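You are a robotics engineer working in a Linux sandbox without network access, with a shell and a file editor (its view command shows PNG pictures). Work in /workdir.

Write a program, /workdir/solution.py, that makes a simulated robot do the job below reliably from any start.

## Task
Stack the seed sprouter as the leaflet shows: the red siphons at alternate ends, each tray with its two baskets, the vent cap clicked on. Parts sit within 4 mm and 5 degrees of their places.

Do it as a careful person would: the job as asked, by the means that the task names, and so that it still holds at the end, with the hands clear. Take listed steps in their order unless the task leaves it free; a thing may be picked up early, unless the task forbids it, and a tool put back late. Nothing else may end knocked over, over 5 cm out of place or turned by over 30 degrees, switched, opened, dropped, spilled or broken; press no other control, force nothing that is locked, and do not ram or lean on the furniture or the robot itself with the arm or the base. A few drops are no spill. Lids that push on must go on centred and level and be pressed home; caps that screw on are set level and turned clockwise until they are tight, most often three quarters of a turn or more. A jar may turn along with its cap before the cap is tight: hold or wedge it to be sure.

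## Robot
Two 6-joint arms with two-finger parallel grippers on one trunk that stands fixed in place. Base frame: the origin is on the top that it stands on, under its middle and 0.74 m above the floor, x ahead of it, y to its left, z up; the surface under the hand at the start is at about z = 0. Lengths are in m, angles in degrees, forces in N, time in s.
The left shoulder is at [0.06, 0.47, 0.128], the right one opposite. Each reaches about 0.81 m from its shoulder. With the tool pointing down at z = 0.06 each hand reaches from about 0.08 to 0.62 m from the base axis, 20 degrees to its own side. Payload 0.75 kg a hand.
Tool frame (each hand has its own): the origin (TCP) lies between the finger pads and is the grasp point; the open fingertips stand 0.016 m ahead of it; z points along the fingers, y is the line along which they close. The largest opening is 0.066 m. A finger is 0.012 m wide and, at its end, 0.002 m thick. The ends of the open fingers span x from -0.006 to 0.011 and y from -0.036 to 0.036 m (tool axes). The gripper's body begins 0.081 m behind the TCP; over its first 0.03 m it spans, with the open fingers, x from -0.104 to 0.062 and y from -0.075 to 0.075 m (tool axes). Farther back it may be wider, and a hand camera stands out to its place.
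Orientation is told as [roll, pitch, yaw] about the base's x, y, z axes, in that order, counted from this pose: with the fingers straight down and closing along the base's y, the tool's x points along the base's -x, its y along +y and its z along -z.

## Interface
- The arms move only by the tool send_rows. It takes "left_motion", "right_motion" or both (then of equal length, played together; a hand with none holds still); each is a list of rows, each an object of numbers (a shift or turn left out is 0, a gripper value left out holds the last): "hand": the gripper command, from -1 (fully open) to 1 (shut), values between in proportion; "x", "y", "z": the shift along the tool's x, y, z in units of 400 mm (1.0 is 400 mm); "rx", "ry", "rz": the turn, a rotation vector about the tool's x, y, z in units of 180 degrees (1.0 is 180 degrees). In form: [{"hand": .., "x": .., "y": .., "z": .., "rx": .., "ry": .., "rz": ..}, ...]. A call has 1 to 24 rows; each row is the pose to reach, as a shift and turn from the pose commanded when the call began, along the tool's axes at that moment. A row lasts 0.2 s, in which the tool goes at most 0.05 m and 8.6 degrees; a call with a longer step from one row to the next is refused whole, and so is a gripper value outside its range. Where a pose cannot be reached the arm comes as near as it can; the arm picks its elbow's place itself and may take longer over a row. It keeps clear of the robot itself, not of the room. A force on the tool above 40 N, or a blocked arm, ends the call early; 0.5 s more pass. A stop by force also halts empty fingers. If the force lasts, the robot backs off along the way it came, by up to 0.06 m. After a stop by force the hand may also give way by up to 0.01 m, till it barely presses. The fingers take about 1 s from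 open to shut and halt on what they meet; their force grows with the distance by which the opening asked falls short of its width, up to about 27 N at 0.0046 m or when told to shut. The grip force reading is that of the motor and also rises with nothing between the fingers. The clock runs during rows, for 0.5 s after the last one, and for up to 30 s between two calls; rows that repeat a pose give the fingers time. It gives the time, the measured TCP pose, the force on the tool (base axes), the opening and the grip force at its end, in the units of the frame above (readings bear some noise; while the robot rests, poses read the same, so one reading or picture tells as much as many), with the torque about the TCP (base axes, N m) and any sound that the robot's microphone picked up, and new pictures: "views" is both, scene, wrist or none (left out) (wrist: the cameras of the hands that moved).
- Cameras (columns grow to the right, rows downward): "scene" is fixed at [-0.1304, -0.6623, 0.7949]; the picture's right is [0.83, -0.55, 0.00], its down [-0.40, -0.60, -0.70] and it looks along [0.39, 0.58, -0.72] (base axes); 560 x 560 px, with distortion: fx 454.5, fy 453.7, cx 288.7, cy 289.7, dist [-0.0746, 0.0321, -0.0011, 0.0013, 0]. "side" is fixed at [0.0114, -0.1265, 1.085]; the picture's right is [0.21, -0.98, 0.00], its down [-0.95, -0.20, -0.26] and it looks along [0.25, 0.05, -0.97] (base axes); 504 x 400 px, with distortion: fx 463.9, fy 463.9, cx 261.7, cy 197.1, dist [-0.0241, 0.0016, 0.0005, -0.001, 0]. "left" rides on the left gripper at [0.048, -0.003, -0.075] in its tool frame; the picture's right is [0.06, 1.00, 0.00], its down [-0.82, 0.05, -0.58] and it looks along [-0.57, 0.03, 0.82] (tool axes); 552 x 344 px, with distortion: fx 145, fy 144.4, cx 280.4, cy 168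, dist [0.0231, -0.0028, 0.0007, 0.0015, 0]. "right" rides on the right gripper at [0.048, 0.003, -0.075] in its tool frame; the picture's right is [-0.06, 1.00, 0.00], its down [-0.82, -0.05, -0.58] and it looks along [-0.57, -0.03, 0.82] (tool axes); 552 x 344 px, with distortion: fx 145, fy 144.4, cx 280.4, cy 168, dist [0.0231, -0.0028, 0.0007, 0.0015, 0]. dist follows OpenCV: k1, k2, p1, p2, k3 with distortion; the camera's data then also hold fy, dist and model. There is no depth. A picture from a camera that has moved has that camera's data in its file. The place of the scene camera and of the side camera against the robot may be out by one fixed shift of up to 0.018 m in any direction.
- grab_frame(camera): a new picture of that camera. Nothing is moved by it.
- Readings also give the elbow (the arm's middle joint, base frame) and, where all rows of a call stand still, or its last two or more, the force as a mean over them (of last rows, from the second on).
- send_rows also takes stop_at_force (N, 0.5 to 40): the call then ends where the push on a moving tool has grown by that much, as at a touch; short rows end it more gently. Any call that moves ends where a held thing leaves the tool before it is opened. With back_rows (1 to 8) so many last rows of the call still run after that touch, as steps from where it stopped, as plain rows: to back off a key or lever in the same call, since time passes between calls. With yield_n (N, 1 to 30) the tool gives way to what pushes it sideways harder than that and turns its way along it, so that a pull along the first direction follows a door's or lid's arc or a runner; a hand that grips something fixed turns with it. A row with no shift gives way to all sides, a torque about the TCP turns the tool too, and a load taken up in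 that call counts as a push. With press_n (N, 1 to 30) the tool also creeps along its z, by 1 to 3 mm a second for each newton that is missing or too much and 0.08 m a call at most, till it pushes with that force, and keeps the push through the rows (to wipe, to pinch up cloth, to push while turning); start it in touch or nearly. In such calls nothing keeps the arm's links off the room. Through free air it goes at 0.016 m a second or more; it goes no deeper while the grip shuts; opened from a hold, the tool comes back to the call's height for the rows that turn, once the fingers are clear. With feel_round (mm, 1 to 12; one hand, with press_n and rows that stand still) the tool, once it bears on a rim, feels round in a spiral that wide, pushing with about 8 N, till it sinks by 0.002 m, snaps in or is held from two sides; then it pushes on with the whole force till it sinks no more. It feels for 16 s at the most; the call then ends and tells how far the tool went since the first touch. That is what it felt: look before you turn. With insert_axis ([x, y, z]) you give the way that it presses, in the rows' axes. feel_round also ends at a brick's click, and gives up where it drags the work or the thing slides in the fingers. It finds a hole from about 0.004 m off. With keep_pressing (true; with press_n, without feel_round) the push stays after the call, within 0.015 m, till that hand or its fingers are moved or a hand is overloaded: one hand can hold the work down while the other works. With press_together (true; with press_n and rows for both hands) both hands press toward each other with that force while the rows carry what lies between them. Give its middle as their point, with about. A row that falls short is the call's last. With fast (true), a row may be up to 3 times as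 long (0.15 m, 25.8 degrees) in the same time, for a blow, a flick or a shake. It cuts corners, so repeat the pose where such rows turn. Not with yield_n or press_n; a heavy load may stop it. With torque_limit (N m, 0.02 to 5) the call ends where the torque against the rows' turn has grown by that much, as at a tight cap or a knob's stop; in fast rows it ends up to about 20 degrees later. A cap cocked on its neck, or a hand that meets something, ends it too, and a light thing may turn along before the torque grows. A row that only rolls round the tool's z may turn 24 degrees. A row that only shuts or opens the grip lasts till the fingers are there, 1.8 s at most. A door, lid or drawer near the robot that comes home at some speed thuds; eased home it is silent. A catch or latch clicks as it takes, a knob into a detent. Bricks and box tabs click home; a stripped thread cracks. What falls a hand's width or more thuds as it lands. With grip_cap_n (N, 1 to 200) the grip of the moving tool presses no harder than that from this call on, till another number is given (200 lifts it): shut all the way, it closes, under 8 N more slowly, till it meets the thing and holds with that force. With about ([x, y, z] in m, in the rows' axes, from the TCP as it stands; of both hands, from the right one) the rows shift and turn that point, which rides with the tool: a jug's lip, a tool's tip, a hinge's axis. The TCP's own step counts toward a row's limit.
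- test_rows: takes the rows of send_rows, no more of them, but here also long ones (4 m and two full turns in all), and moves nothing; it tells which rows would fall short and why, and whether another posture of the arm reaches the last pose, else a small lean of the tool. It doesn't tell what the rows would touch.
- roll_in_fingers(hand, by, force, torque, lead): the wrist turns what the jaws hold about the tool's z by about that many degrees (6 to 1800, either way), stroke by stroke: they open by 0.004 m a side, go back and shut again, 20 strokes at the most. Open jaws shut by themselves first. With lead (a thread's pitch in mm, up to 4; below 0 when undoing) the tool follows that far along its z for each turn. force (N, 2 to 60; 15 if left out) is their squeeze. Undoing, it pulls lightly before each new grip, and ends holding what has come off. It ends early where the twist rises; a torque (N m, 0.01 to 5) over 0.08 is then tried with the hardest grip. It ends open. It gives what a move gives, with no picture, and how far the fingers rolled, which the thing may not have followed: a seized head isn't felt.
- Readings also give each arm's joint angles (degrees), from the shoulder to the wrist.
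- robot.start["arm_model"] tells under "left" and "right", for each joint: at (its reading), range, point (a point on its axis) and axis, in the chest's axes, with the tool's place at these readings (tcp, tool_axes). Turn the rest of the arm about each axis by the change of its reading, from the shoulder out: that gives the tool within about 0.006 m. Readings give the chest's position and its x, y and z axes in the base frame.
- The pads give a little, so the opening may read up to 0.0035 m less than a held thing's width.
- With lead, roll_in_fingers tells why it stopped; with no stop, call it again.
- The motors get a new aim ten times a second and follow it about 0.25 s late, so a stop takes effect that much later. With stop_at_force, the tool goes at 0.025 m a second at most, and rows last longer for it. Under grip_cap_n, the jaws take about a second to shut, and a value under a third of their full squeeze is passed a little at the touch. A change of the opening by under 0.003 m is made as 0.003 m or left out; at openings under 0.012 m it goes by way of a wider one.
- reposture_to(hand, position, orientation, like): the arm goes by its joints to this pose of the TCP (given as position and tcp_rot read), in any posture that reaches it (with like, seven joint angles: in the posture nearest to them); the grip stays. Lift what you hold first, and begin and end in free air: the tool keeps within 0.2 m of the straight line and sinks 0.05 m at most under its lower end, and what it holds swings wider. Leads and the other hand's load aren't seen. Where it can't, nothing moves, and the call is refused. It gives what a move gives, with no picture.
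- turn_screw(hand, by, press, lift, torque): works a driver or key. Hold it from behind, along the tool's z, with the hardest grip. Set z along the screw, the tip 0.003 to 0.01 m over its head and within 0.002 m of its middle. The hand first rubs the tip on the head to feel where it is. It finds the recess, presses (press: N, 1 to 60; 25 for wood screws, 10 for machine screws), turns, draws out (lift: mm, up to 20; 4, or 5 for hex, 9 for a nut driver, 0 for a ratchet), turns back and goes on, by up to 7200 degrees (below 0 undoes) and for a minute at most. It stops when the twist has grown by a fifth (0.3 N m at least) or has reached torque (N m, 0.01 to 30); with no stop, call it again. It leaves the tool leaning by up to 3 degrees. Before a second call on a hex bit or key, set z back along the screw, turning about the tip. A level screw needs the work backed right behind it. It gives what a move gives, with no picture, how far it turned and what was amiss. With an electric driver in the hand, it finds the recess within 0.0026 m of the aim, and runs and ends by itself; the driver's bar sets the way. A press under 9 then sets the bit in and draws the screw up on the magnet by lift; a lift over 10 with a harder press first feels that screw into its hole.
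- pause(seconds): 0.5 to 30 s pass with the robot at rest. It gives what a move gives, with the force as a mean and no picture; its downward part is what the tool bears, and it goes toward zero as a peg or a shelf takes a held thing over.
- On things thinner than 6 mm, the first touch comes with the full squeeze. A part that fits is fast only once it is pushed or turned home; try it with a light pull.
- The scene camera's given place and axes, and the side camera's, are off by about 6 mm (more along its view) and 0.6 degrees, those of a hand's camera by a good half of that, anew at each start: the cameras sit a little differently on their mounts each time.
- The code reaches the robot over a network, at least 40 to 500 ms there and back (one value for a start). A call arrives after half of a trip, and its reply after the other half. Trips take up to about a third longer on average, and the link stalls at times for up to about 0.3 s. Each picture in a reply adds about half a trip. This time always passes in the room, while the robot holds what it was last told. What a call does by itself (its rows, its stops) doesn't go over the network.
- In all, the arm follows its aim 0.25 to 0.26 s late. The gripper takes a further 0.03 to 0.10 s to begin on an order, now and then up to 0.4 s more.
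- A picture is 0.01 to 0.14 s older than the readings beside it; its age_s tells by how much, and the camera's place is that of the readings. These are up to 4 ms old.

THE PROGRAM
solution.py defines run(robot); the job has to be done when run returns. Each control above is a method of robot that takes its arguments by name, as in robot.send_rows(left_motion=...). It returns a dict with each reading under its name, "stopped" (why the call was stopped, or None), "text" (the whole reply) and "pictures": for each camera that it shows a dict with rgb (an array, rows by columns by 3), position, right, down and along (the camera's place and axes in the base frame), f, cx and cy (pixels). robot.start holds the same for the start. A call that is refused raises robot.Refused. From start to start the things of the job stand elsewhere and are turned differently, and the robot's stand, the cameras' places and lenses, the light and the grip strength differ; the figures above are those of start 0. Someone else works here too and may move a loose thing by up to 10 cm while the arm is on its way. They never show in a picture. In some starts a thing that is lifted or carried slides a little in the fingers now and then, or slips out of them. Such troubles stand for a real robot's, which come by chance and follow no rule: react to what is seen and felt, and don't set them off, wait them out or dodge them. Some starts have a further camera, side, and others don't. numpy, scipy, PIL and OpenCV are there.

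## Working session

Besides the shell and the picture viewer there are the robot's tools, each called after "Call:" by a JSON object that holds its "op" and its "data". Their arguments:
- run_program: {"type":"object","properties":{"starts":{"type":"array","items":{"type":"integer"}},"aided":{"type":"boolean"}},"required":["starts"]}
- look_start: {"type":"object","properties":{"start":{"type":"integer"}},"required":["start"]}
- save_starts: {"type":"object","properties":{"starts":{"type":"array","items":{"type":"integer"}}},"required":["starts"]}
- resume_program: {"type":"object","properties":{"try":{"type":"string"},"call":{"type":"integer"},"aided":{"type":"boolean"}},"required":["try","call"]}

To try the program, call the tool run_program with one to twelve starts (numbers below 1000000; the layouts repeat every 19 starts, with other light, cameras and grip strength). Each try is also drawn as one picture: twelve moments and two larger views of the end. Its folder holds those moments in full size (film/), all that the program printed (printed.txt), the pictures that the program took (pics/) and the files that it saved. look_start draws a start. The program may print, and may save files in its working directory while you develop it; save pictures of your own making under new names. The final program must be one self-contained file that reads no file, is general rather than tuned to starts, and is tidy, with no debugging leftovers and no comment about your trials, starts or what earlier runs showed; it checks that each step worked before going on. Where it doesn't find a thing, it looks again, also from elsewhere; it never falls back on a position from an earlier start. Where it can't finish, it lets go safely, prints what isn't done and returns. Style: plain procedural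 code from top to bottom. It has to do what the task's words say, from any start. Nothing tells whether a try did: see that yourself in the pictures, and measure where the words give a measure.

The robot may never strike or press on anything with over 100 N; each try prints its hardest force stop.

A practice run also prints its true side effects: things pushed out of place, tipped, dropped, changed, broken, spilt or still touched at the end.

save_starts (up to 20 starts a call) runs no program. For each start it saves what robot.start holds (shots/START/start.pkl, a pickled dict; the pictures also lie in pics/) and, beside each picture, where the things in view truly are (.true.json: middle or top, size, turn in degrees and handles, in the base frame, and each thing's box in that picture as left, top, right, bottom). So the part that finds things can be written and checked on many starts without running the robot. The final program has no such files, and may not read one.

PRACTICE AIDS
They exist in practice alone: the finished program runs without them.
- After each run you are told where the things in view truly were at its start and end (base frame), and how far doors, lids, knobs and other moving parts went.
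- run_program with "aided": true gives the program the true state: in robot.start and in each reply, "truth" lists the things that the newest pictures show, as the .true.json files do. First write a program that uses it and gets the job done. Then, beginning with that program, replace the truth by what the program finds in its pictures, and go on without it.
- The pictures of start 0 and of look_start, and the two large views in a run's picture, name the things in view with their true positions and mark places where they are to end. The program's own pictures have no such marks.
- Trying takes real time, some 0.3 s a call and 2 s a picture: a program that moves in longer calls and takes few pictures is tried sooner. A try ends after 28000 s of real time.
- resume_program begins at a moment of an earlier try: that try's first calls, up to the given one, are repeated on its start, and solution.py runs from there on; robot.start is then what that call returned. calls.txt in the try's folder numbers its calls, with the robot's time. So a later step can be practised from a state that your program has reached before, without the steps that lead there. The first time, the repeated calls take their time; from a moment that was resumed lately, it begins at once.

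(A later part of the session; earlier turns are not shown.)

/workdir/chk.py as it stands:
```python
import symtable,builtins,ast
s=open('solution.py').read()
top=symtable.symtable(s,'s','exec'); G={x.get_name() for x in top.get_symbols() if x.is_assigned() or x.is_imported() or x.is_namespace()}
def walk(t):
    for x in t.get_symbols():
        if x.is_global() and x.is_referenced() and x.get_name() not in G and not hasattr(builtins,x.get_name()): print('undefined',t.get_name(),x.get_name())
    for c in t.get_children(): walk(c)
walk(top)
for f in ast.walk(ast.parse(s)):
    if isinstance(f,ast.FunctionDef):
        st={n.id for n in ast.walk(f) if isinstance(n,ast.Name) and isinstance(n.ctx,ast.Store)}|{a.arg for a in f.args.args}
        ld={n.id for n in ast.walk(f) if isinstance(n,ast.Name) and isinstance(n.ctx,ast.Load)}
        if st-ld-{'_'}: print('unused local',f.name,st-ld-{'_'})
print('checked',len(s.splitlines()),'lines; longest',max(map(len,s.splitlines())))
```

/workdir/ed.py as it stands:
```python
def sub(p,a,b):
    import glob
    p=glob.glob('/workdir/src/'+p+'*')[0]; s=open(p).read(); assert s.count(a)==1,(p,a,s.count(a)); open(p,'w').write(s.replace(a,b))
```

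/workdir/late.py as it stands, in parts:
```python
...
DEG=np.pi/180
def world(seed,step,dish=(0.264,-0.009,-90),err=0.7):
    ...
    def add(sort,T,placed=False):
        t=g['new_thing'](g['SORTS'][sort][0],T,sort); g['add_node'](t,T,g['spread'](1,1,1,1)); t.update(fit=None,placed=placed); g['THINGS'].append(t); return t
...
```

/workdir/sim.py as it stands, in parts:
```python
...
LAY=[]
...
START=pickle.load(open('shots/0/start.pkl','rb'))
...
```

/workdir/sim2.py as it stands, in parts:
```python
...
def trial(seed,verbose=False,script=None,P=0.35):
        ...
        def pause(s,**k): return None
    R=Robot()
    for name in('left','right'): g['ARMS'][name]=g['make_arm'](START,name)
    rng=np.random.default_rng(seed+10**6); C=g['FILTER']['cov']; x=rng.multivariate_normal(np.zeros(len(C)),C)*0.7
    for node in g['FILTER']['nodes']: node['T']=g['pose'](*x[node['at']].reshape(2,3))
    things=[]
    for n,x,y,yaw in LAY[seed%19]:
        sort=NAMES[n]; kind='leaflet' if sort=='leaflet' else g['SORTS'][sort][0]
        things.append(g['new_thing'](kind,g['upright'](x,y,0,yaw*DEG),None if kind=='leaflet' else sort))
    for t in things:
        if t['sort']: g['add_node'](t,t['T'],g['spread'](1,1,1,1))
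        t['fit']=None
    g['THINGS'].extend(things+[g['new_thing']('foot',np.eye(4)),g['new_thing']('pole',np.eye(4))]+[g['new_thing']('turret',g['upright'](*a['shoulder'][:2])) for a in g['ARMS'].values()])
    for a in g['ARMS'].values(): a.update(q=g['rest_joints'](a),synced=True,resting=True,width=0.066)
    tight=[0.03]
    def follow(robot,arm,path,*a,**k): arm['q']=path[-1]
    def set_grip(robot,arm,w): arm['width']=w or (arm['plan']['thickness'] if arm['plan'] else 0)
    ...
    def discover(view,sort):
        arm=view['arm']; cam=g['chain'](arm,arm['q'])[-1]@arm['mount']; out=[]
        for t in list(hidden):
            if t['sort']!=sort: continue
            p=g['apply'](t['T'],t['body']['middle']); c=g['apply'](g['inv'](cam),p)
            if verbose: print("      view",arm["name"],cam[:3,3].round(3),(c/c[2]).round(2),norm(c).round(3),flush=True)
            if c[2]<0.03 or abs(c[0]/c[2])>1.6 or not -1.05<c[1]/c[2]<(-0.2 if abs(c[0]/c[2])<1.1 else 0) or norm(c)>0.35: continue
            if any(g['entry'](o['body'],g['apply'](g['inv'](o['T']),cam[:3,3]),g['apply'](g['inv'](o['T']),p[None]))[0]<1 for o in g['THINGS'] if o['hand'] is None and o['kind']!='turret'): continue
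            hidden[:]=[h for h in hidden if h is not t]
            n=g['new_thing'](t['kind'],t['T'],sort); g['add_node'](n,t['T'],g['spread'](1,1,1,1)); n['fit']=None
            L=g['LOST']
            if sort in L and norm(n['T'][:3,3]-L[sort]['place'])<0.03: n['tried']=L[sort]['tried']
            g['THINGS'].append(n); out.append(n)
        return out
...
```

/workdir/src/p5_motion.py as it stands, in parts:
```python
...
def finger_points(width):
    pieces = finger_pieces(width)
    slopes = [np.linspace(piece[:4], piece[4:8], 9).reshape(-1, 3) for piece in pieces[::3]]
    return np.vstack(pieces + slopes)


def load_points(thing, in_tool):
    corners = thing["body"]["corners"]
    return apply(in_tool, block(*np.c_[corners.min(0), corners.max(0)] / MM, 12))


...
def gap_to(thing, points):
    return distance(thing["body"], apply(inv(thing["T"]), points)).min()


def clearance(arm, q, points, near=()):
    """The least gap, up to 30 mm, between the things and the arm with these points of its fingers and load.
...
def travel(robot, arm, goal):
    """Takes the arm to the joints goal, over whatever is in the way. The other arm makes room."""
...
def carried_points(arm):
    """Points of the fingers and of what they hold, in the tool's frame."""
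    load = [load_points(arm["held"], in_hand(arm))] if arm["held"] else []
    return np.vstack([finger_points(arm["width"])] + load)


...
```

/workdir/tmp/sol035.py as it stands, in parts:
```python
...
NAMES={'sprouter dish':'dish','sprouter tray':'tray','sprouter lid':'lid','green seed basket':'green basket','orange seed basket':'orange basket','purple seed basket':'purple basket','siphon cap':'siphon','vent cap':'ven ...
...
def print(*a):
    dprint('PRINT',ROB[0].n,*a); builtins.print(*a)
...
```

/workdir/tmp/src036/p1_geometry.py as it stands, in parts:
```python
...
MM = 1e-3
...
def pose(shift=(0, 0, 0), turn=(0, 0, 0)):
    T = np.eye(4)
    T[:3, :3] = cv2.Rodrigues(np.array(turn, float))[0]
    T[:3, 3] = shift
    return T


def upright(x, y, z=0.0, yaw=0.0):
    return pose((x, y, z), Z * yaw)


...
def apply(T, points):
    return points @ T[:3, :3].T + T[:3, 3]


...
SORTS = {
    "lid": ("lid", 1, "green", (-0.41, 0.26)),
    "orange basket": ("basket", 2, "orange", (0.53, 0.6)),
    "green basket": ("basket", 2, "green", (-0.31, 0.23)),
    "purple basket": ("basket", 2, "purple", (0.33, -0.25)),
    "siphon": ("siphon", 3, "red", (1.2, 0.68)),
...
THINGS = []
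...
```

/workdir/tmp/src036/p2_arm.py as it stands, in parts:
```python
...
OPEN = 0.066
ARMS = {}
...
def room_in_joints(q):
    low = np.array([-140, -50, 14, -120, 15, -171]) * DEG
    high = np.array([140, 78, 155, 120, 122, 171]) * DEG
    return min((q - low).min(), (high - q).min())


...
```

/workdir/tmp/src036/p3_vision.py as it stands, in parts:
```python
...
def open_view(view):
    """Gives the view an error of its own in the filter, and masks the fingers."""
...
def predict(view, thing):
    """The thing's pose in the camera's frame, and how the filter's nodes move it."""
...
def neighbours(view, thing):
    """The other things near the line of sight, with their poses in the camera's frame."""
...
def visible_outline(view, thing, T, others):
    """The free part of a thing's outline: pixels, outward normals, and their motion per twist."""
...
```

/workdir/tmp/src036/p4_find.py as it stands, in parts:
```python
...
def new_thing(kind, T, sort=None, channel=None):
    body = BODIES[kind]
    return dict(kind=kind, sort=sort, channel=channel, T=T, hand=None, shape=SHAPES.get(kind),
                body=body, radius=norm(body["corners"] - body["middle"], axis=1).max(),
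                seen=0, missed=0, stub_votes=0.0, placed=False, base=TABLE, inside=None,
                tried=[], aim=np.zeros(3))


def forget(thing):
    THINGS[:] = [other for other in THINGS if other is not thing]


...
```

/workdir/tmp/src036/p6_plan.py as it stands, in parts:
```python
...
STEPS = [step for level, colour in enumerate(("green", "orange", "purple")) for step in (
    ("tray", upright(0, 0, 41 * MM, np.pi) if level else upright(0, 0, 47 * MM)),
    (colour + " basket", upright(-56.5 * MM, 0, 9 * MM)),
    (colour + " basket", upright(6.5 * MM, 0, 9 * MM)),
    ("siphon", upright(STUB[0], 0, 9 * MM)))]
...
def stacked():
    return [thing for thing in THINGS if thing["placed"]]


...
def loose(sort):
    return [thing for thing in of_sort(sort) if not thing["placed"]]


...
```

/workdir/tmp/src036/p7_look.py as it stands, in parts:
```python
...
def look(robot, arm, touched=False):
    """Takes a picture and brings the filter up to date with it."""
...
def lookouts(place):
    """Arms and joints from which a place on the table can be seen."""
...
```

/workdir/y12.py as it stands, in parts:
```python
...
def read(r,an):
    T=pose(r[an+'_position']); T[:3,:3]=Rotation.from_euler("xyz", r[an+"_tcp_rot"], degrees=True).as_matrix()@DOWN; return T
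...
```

```bash
cd /workdir; sed -n 125,243p src/p3*.py; cat tmp/s2d.txt
```

```text
            probe = apply(inv(U) @ T, points + normal * out)
            keep &= entry(other["body"], inv(U)[:3, 3], probe) >= (np.inf if confusing else 1)
    points, tangent, normal, uv = points[keep], tangent[keep], normal[keep], uv[keep]
    motion = np.stack([pixels(view, apply(T, points + d * MM)) - pixels(view, apply(T, points - d * MM))
                       for d in (X, Y, Z)], -1) / (2 * MM)
    along = np.einsum("nij,nj->ni", motion, tangent)
    across = np.c_[along[:, 1], -along[:, 0]] / (norm(along, axis=1)[:, None] + 1e-9)
    across *= np.sign(np.einsum("ni,nij,nj->n", across, motion, normal))[:, None]
    push = np.einsum("ni,nij->nj", across, motion)
    return uv, across, np.c_[push, np.cross(points, push)], len(uv) / max(total, 1)


def nearest_edges(view, channel, uv, across, reach):
    """Along each normal, the offset and the strength of the best edge that is brighter inside."""
    s = np.arange(-2 * reach.max(initial=1) - 1, 2 * reach.max(initial=1) + 1.01, 0.25)
    line = uv[:, None] + s[:, None] * across[:, None]
    profile = sample(view["channels"][channel], line)
    free = sample(view["free"], line, cv2.BORDER_CONSTANT)[:, 2:-2] > 0.5
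    slope, s = (profile[:, :-4] - profile[:, 4:]) * free, s[2:-2]
    left, middle, right = slope[:, :-2], slope[:, 1:-1], slope[:, 2:]
    peak = (middle >= left) & (middle > right) & (middle > 0) & free[:, :-2] & free[:, 2:]
    worth = np.sqrt(middle * peak) * np.exp(-0.5 * (s[1:-1] / reach[:, None]) ** 2)
    i, k = np.arange(len(uv)), worth.argmax(1)
    a, b, c = left[i, k], middle[i, k], right[i, k]
    return s[1:-1][k] + 0.125 * np.clip((a - c) / (a - 2 * b + c - 1e-9), -1, 1), b * peak[i, k]


def fit_outlines(view, things):
    """Fits the things' outlines to the picture together, within what the filter allows.

    Gives a record for each thing that is in view, and the prior covariance of their twists.
    """
    fits = []
    for thing in things:
        T, jacobian = predict(view, thing)
        fit = dict(thing=thing, T=T, jacobian=jacobian, others=neighbours(view, thing))
        if len(visible_outline(view, thing, T, fit["others"])[0]) >= 12:
            fits.append(fit)
    if not fits:
        return [], None
    # Each fit has seven unknowns: the twist, and how far the edges are shifted outward by blur.
    jacobian = np.vstack([np.pad(fit["jacobian"], ((0, 1), (0, 0))) for fit in fits])
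    prior = jacobian @ FILTER["cov"] @ jacobian.T
    for k, fit in enumerate(fits):
        fit["rows"] = slice(7 * k, 7 * k + 7)
        prior[fit["rows"], fit["rows"]] += model_error(fit["thing"], fit["T"])
    stiffness, x = inv(prior), np.zeros(len(prior))
    for limit in (12, 7, 4.5, 3, 2, 1.3, 1, 1):
        for fit in fits:
            match_edges(view, fit, x[fit["rows"]], prior[fit["rows"], fit["rows"]], limit)
        for narrowing in (1, 0.5, 0.3, 0.3):
            information, pull = stiffness.copy(), np.zeros(len(x))
            for fit in fits:
                J, rows = fit["motion"], fit["rows"]
                miss = (J @ x[rows] - fit["goal"]) / np.maximum(0.35, narrowing * fit["reach"])
                weight = fit["clear"] / (1 + miss ** 2) / (0.3 ** 2 * max(1, len(J) / 40))
                fit["information"], fit["pull"] = (J.T * weight) @ J, (J.T * weight) @ fit["goal"]
                information[rows, rows] += fit["information"]
                pull[rows] = fit["pull"]
            x = np.linalg.solve(information, pull)
    for fit in fits:
        fit["shift"] = x[fit["rows"]]
        fit["support"] = support(fit)
    return fits, prior


def model_error(thing, T):
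    """How far one fit may be off for reasons that all its edges share."""
    far = norm(T[:3, 3])
    cov = np.pad(spread(0.05 + 0.5 * far, 0.05 + 0.5 * far, 0.1 + 2 * far, 0.1 + 0.5 * far), (0, 1))
    cov[:3, :3] += np.outer(inv(T)[:3, 3], inv(T)[:3, 3]) * 0.004 ** 2
    cov[6, 6] = 0.3 ** 2
    if "at" not in thing:
        cov[:6, :6] += thing["doubt"]
    return cov


def match_edges(view, fit, shift, prior, limit):
    thing = fit["thing"]
    T = fit["T"] @ pose(shift[:3], shift[3:6])
    uv, across, motion, fit["share"] = visible_outline(view, thing, T, fit["others"])
    motion = np.c_[motion, np.ones(len(uv))]
    reach = np.clip(1.5 * np.sqrt(np.einsum("ni,ij,nj->n", motion, prior, motion)), 1, limit)
    offset, strength = nearest_edges(view, thing["channel"], uv, across, reach)
    fit.update(motion=motion, reach=reach, goal=offset + motion[:, :6] @ shift[:6],
               clear=strength > FAINTEST, strength=strength)


def on_edge(fit, slack=0.0):
    """Which points of the outline have an edge within 0.9 pixels, or within slack on the thing."""
    limit = np.maximum(0.9, slack * norm(fit["motion"][:, :3], axis=1))
    return fit["clear"] & (abs(fit["motion"] @ fit["shift"] - fit["goal"]) < limit)


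def support(fit):
    """The share of the outline that lies on an edge, in the direction where it is least."""
    if len(fit["goal"]) < 12 or abs(fit["shift"][6]) > 1.6:
        return 0.0
    good = on_edge(fit, 0.9 * MM)
    level = fit["motion"][:, [0, 1, 5]] / [1, 1, fit["thing"]["radius"]]
    floor = np.eye(3) * 0.02 * (level ** 2).sum()
    ratio = np.linalg.solve(level.T @ level + floor, level[good].T @ level[good] + floor * good.mean())
    return np.linalg.eigvals(ratio).real.min()


def observe(view, things):
    """Refines the filter with those outlines that are seen where expected. Gives all fits."""
    fits, prior = fit_outlines(view, things)
    taken = [fit for fit in fits if fit["support"] > SEEN]
    if taken:
        rows = np.concatenate([np.r_[fit["rows"]] for fit in taken])
        prior = prior[np.ix_(rows, rows)]
        posterior = inv(inv(prior) + block_diag(*(fit["information"] for fit in taken)))
        jacobian = np.vstack([np.pad(fit["jacobian"], ((0, 1), (0, 0))) for fit in taken])
        shift = posterior @ np.concatenate([fit["pull"] for fit in taken])
        update_filter(jacobian, prior, shift, posterior)
    return fits


16 OK   96s picks 21 moves 7 worst 24.1 [] 
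```

```bash
cd /workdir; export OMP_NUM_THREADS=1; cat > t4.py <<'EOF'
from late import *
import itertools
rng=np.random.default_rng(5); res={}
def views(near,first,dx,dy,per=1):
    places=np.mgrid[0.1:0.62:dx,-0.4:0.43:dy,0:1].reshape(3,-1).T
    for k,place in enumerate([near]+sorted(places,key=lambda p:norm(p-near))):
        yield from itertools.islice(lookouts(place),per if k else first)
def spiral(near,c,first=1):
    yield from itertools.islice(lookouts(near),first)
    for k in range(1,200):
        p=near+c*np.sqrt(k)*np.array([np.cos(2.4*k),np.sin(2.4*k),0])
        if 0.05<p[0]<0.62 and abs(p[1])<0.45: yield from itertools.islice(lookouts(p),1)
V={'A':(0.03,lambda n:views(n,4,0.17,0.2)),'Aopen':(0.066,lambda n:views(n,4,0.17,0.2)),'B':(0.066,lambda n:views(n,4,0.1,0.137)),'S6':(0.066,lambda n:spiral(n,0.06,4))}
t0=time.time()
for it in range(int(sys.argv[1])):
    L=LAY[it%19]; step=rng.integers(0,14); d=[r for r in L if 'dish' in r[0]][0]
    g=world(it,step,d[1:],0.3); globals().update({k:v for k,v in g.items() if not k.startswith('__')})
    need=[s for s,_ in STEPS[step:]]; 
    for n,x,y,yaw in [L[i] for i in rng.permutation(16)]:
        s=NAMES[n]
        if s=='leaflet': THINGS.append(new_thing('leaflet',upright(x,y,0,yaw*DEG),channel='pale'))
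        elif len(loose(s))<need.count(s): add(s,upright(x,y,0,yaw*DEG))['channel']=SORTS[s][2]
    for t in stacked(): t['channel']='pale'
    th=loose(need[0])[0]; forget(th); near=th['T'][:3,3].copy(); far=it%3==2
    for _ in range(200):
        a=rng.uniform(0,2*np.pi); r=rng.uniform(0.05,0.1) if not far else rng.uniform(0.1,0.4)
        T=pose((r*np.cos(a),r*np.sin(a),0))@th['T']; pts=apply(T,load_points(th,np.eye(4))); pts=pts[pts[:,2]<0.01]; pts[:,2]=0.003
        if all(gap_to(o,pts)>0.012 for o in THINGS) and pts[:,0].min()>0.03 and min(norm(T[:2,3]-a_['shoulder'][:2]) for a_ in ARMS.values())<0.64 and abs(T[1,3])<0.42 and T[0,3]<0.6: break
    else: continue
    th['T']=T; out={}
    for name,(w,gen) in V.items():
        for a_ in ARMS.values(): a_['width']=w
        out[name]=99
        for k,(arm,q) in enumerate(gen(near)):
            view=dict(arm=arm,lens=START['pictures'][arm['name']],width=w,q=q); open_view(view); P=predict(view,th)[0]
            if norm(P[:3,3])>0.33 or P[2,3]<0.02: continue
            uv,_,_,share=visible_outline(view,th,P,neighbours(view,th))
            if share>0.7 and len(uv)>=14: out[name]=k+1; break
        res.setdefault((name,far),[]).append(out[name])
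    if max(out.values())==99: print(it,th['sort'],step,near.round(2),T[:2,3].round(2),out,flush=True)
for k,v in sorted(res.items()): v=np.array(v); print(k,len(v),'never',(v==99).sum(),'mean %.1f'%v[v<99].mean(),'>4:',(v>4).sum())
print(time.time()-t0)
EOF
timeout 400 python t4.py 240; cat tmp/s2d.txt
```

```text
25 tray 8 [ 0.11 -0.23  0.  ] [ 0.15 -0.19] {'A': 99, 'Aopen': 1, 'B': 1, 'S6': 1}
30 tray 0 [0.11 0.22 0.  ] [0.12 0.15] {'A': 99, 'Aopen': 2, 'B': 2, 'S6': 2}
68 tray 8 [0.28 0.2  0.  ] [0.47 0.19] {'A': 99, 'Aopen': 6, 'B': 9, 'S6': 9}
86 tray 4 [0.14 0.26 0.  ] [0.35 0.38] {'A': 99, 'Aopen': 99, 'B': 9, 'S6': 11}
209 tray 4 [0.29 0.25 0.  ] [0.41 0.36] {'A': 99, 'Aopen': 9, 'B': 8, 'S6': 7}
220 tray 0 [0.11 0.22 0.  ] [0.13 0.28] {'A': 99, 'Aopen': 1, 'B': 1, 'S6': 1}
230 orange basket 5 [ 0.47 -0.08  0.  ] [ 0.21 -0.15] {'A': 99, 'Aopen': 10, 'B': 11, 'S6': 11}
239 green basket 1 [0.26 0.43 0.  ] [0.46 0.28] {'A': 99, 'Aopen': 9, 'B': 10, 'S6': 6}
('A', False) 157 never 3 mean 2.0 >4: 13
('A', True) 78 never 5 mean 7.0 >4: 50
('Aopen', False) 157 never 0 mean 1.2 >4: 0
('Aopen', True) 78 never 1 mean 6.9 >4: 48
('B', False) 157 never 0 mean 1.2 >4: 0
('B', True) 78 never 0 mean 8.0 >4: 48
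('S6', False) 157 never 0 mean 1.2 >4: 0
('S6', True) 78 never 0 mean 7.9 >4: 47
100.5909583568573
16 OK   96s picks 21 moves 7 worst 24.1 [] 
17 OK   60s picks 18 moves 4 worst 8.2 [] 
18 OK   81s picks 18 moves 4 worst 8.2 [] 
```

```bash
cd /workdir; export OMP_NUM_THREADS=1; cat > e2.py <<'EOF'
from ed import sub
sub('p7','''                if (q is not None and room_in_joints(q) > 2 * DEG and norm(T[:2, 3] - place[:2]) < 0.25
                        and clearance(arm, q, carried_points(arm)) > 25 * MM):
''','''                points = carried_points(arm) if arm["held"] else finger_points(OPEN)
                if (q is not None and room_in_joints(q) > 2 * DEG and norm(T[:2, 3] - place[:2]) < 0.25
                        and clearance(arm, q, points) > 25 * MM):
''')
sub('p7','''np.mgrid[0.1:0.62:0.17, -0.4:0.41:0.2, 0:1]''','''np.mgrid[0.1:0.61:0.1, -0.42:0.43:0.14, 0:1]''')
sub('p7','''                travel(robot, arm, q)
                view = look(robot, arm)
''','''                travel(robot, arm, q)
                if not arm["held"]:
                    set_grip(robot, arm, OPEN)
                view = look(robot, arm)
''')
EOF
PYTHONPATH=. python e2.py
python - <<'EOF'
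s=open('/workdir/sim2.py').read()
a=s.index("            p=g['apply'](t['T'],t['body']['middle'])"); b=s.index("            hidden[:]=")
s=s[:a]+'''            v=dict(arm=arm,lens=START['pictures'][arm['name']],width=arm['width'],q=arm['q']); g['open_view'](v); P_=g['predict'](v,t)[0]
            if norm(P_[:3,3])>0.33 or P_[2,3]<0.02: continue
            uv,_,_,share=g['visible_outline'](v,t,P_,g['neighbours'](v,t))
            if share<0.7 or len(uv)<14: continue
'''+s[b:]
s=s.replace("None if kind=='leaflet' else sort))","None if kind=='leaflet' else sort,'pale' if kind=='leaflet' else g['SORTS'][sort][2]))").replace("n=g['new_thing'](t['kind'],t['T'],sort)","n=g['new_thing'](t['kind'],t['T'],sort,t['channel'])")
open('/workdir/sim2.py','w').write(s)
EOF
cat tmp/s2d.txt; pkill -f sim2.py; (timeout 300 python sim2.py 7 8 > tmp/s2e.txt 2>&1 &); timeout 200 python sim2.py 19 20 v; cat tmp/s2e.txt
```

```text
16 OK   96s picks 21 moves 7 worst 24.1 [] 
17 OK   60s picks 18 moves 4 worst 8.2 [] 
18 OK   81s picks 18 moves 4 worst 8.2 [] 
   (0.9, 'siphon', [0.126, 0.028], 156, 'l', 0, 0, 'T')
   MOVE ('siphon', 1, 1, [0.126, 0.028], [0.091, -0.004], 147)
    moved; trying again
   (0.0, 'tray', [0.293, 0.247], -90, 'l', 90, 0, '')
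   (2.9, 'green basket', [0.446, 0.252], 113, 'l', 90, 0, '')
   MOVE ('green basket', 2, 2, [0.446, 0.252], [0.383, 0.318], 119)
    moved; trying again
   (2.9, 'green basket', [0.44, 0.113], -90, 'l', 90, 0, '')
   (0.0, 'green basket', [0.383, 0.318], 119, 'l', 90, 0, '')
   MOVE ('green basket', 3, 1, [0.383, 0.318], [0.32, 0.338], 127)
    moved; trying again
   (0.0, 'green basket', [0.32, 0.338], 127, 'l', 90, 0, '')
   (2.3, 'siphon', [0.126, -0.032], 75, 'r', 0, 0, '')
   (0.5, 'tray', [0.07, -0.303], 175, 'r', -90, -8, '')
   (3.0, 'orange basket', [0.393, -0.085], -122, 'r', 90, 0, '')
   MOVE ('orange basket', 3, 1, [0.393, -0.085], [0.343, -0.093], -94)
    moved; trying again
   (4.3, 'orange basket', [0.343, -0.093], -94, 'r', 90, -8, '')
   (0.1, 'orange basket', [0.373, 0.011], -99, 'l', 90, 0, '')
   MOVE ('orange basket', 4, 2, [0.373, 0.011], [0.411, 0.072], -106)
    moved; trying again
   (0.0, 'orange basket', [0.411, 0.072], -106, 'l', 90, 0, '')
   (3.8, 'siphon', [0.133, 0.076], -96, 'l', 0, -16, '')
   (0.0, 'tray', [0.09, 0.227], 34, 'l', -90, 0, '')
   (4.6, 'purple basket', [0.353, -0.195], 6, 'r', 90, -16, '')
   MOVE ('purple basket', 4, 1, [0.353, -0.195], [0.331, -0.16], -4)
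    moved; trying again
   (4.6, 'purple basket', [0.331, -0.16], -4, 'r', 90, -16, '')
   (0.1, 'purple basket', [0.361, -0.308], -1, 'r', 90, 0, '')
   MOVE ('purple basket', 5, 2, [0.361, -0.308], [0.345, -0.264], 10)
    moved; trying again
   (0.1, 'purple basket', [0.345, -0.264], 10, 'r', 90, 0, '')
   (6.8, 'siphon', [0.091, -0.004], 147, 'l', 0, 16, '')
   MOVE ('siphon', 6, 1, [0.091, -0.004], [0.141, 0.021], 160)
    moved; trying again
    there is no way to the siphon; trying again
    there is no way to the siphon; trying again
    there is no way to the siphon; trying again
    there is no way to the siphon; trying again
    there is no way to the siphon; trying again
    there is no way to the siphon; trying again
    there is no way to the siphon; trying again
    there is no way to the siphon; trying again
    there is no way to the siphon; trying again
    there is no way to the siphon; trying again
    there is no way to the siphon; trying again
    Not stacked: siphon, lid, vent cap
19 FAIL 125s picks 19 moves 8 worst 6.8 ['Not stacked: siphon, lid, vent cap', 'there is no way to the siphon; trying again'] ([('siphon', 6, 1, [0.091, -0.004], [0.141, 0.021], 160)], [0.23, -0.02])
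7 OK   93s picks 21 moves 7 worst 10.3 [] 
```

```bash
cd /workdir; export OMP_NUM_THREADS=1; pkill -f sim2.py; cat src/p*.py > solution.py; python chk.py; cp solution.py tmp/sol037.py; rm -rf tmp/src037; cp -r src tmp/src037; diff tmp/sol036.py solution.py; head -n 30 solution.py
```

```text
unused local make_view {'channel'}
checked 1930 lines; longest 118
1017,1018c1017,1021
< def route(arm, start, goal, points, in_tool=None):
<     """The lowest free way between two sets of joints, as a list of joints; None if there is none."""
---
> def route(arm, start, goal, points, in_tool, widening=(0.2, 0.2, 0.2)):
>     """The lowest free way between two sets of joints, as a list of joints; None if there is none.
> 
>     It may be as tight as its ends are, but has to widen with the distance from them in x, y and z.
>     """
1031c1034
<             needed = min([25 * MM] + [gap - 3 * MM + 0.2 * norm(T[:3, 3] - place) for place, gap in ends])
---
>             needed = min([25 * MM] + [gap - 3 * MM + norm((T[:3, 3] - place) * widening) for place, gap in ends])
1085,1086c1088,1090
<     points, in_tool = carried_points(arm), in_hand(arm) if arm["held"] else None
<     return route(arm, arm["q"], goal, points, in_tool) or detour(arm, arm["q"], goal, points, in_tool)
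---
>     """A roomy way to the joints goal; or else one that goes straight up or down a narrow gap."""
>     task = (arm, arm["q"], goal, carried_points(arm), in_hand(arm) if arm["held"] else None)
>     return route(*task) or detour(*task) or route(*task, widening=(0.2, 0.2, 0))
1480a1485
>                 points = carried_points(arm) if arm["held"] else finger_points(OPEN)
1482c1487
<                         and clearance(arm, q, carried_points(arm)) > 25 * MM):
---
>                         and clearance(arm, q, points) > 25 * MM):
1512c1517
<     places = np.mgrid[0.1:0.62:0.17, -0.4:0.41:0.2, 0:1].reshape(3, -1).T
---
>     places = np.mgrid[0.1:0.61:0.1, -0.42:0.43:0.14, 0:1].reshape(3, -1).T
1518a1524,1525
>                 if not arm["held"]:
>                     set_grip(robot, arm, OPEN)
1804,1812c1811,1823
<         for step, thing in assign(sort, 0):
<             plan = choose(thing, step)
<             if plan and plan["base"] is TABLE:
<                 try:
<                     recover(robot)
<                     pick(robot, plan)
<                     place(robot, plan)
<                 except (Trouble, robot.Refused) as trouble:
<                     print(f"{trouble}; going on")
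---
>         for attempt in range(3):
>             try:
>                 recover(robot)
>                 if attempt:
>                     find_parts(robot, 0)
>                 for step, thing in assign(sort, 0):
>                     plan = choose(thing, step)
>                     if plan and plan["base"] is TABLE:
>                         pick(robot, plan)
>                         place(robot, plan)
>                 break
>             except (Trouble, robot.Refused) as trouble:
>                 print(f"{trouble}; trying again")
"""Stack the seed sprouter: three trays with baskets and siphons, the lid and the vent cap.

The hand cameras find the parts by their outlines. One Kalman filter holds the
places of the parts and the errors of both arms, and every picture refines it.
Lengths are in metres and angles in radians; a pose is a 4 x 4 matrix.
"""
import cv2
import numpy as np
from numpy.linalg import inv, norm
from scipy.linalg import block_diag
from scipy.optimize import linear_sum_assignment
from scipy.spatial import ConvexHull
from scipy.spatial.transform import Rotation

MM = 1e-3
DEG = np.pi / 180
X, Y, Z = np.eye(3)


class Trouble(Exception):
    """A step did not work."""


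# ---------------------------------------------------------------- poses and shapes

def pose(shift=(0, 0, 0), turn=(0, 0, 0)):
    T = np.eye(4)
    T[:3, :3] = cv2.Rodrigues(np.array(turn, float))[0]
    T[:3, 3] = shift
    return T
```

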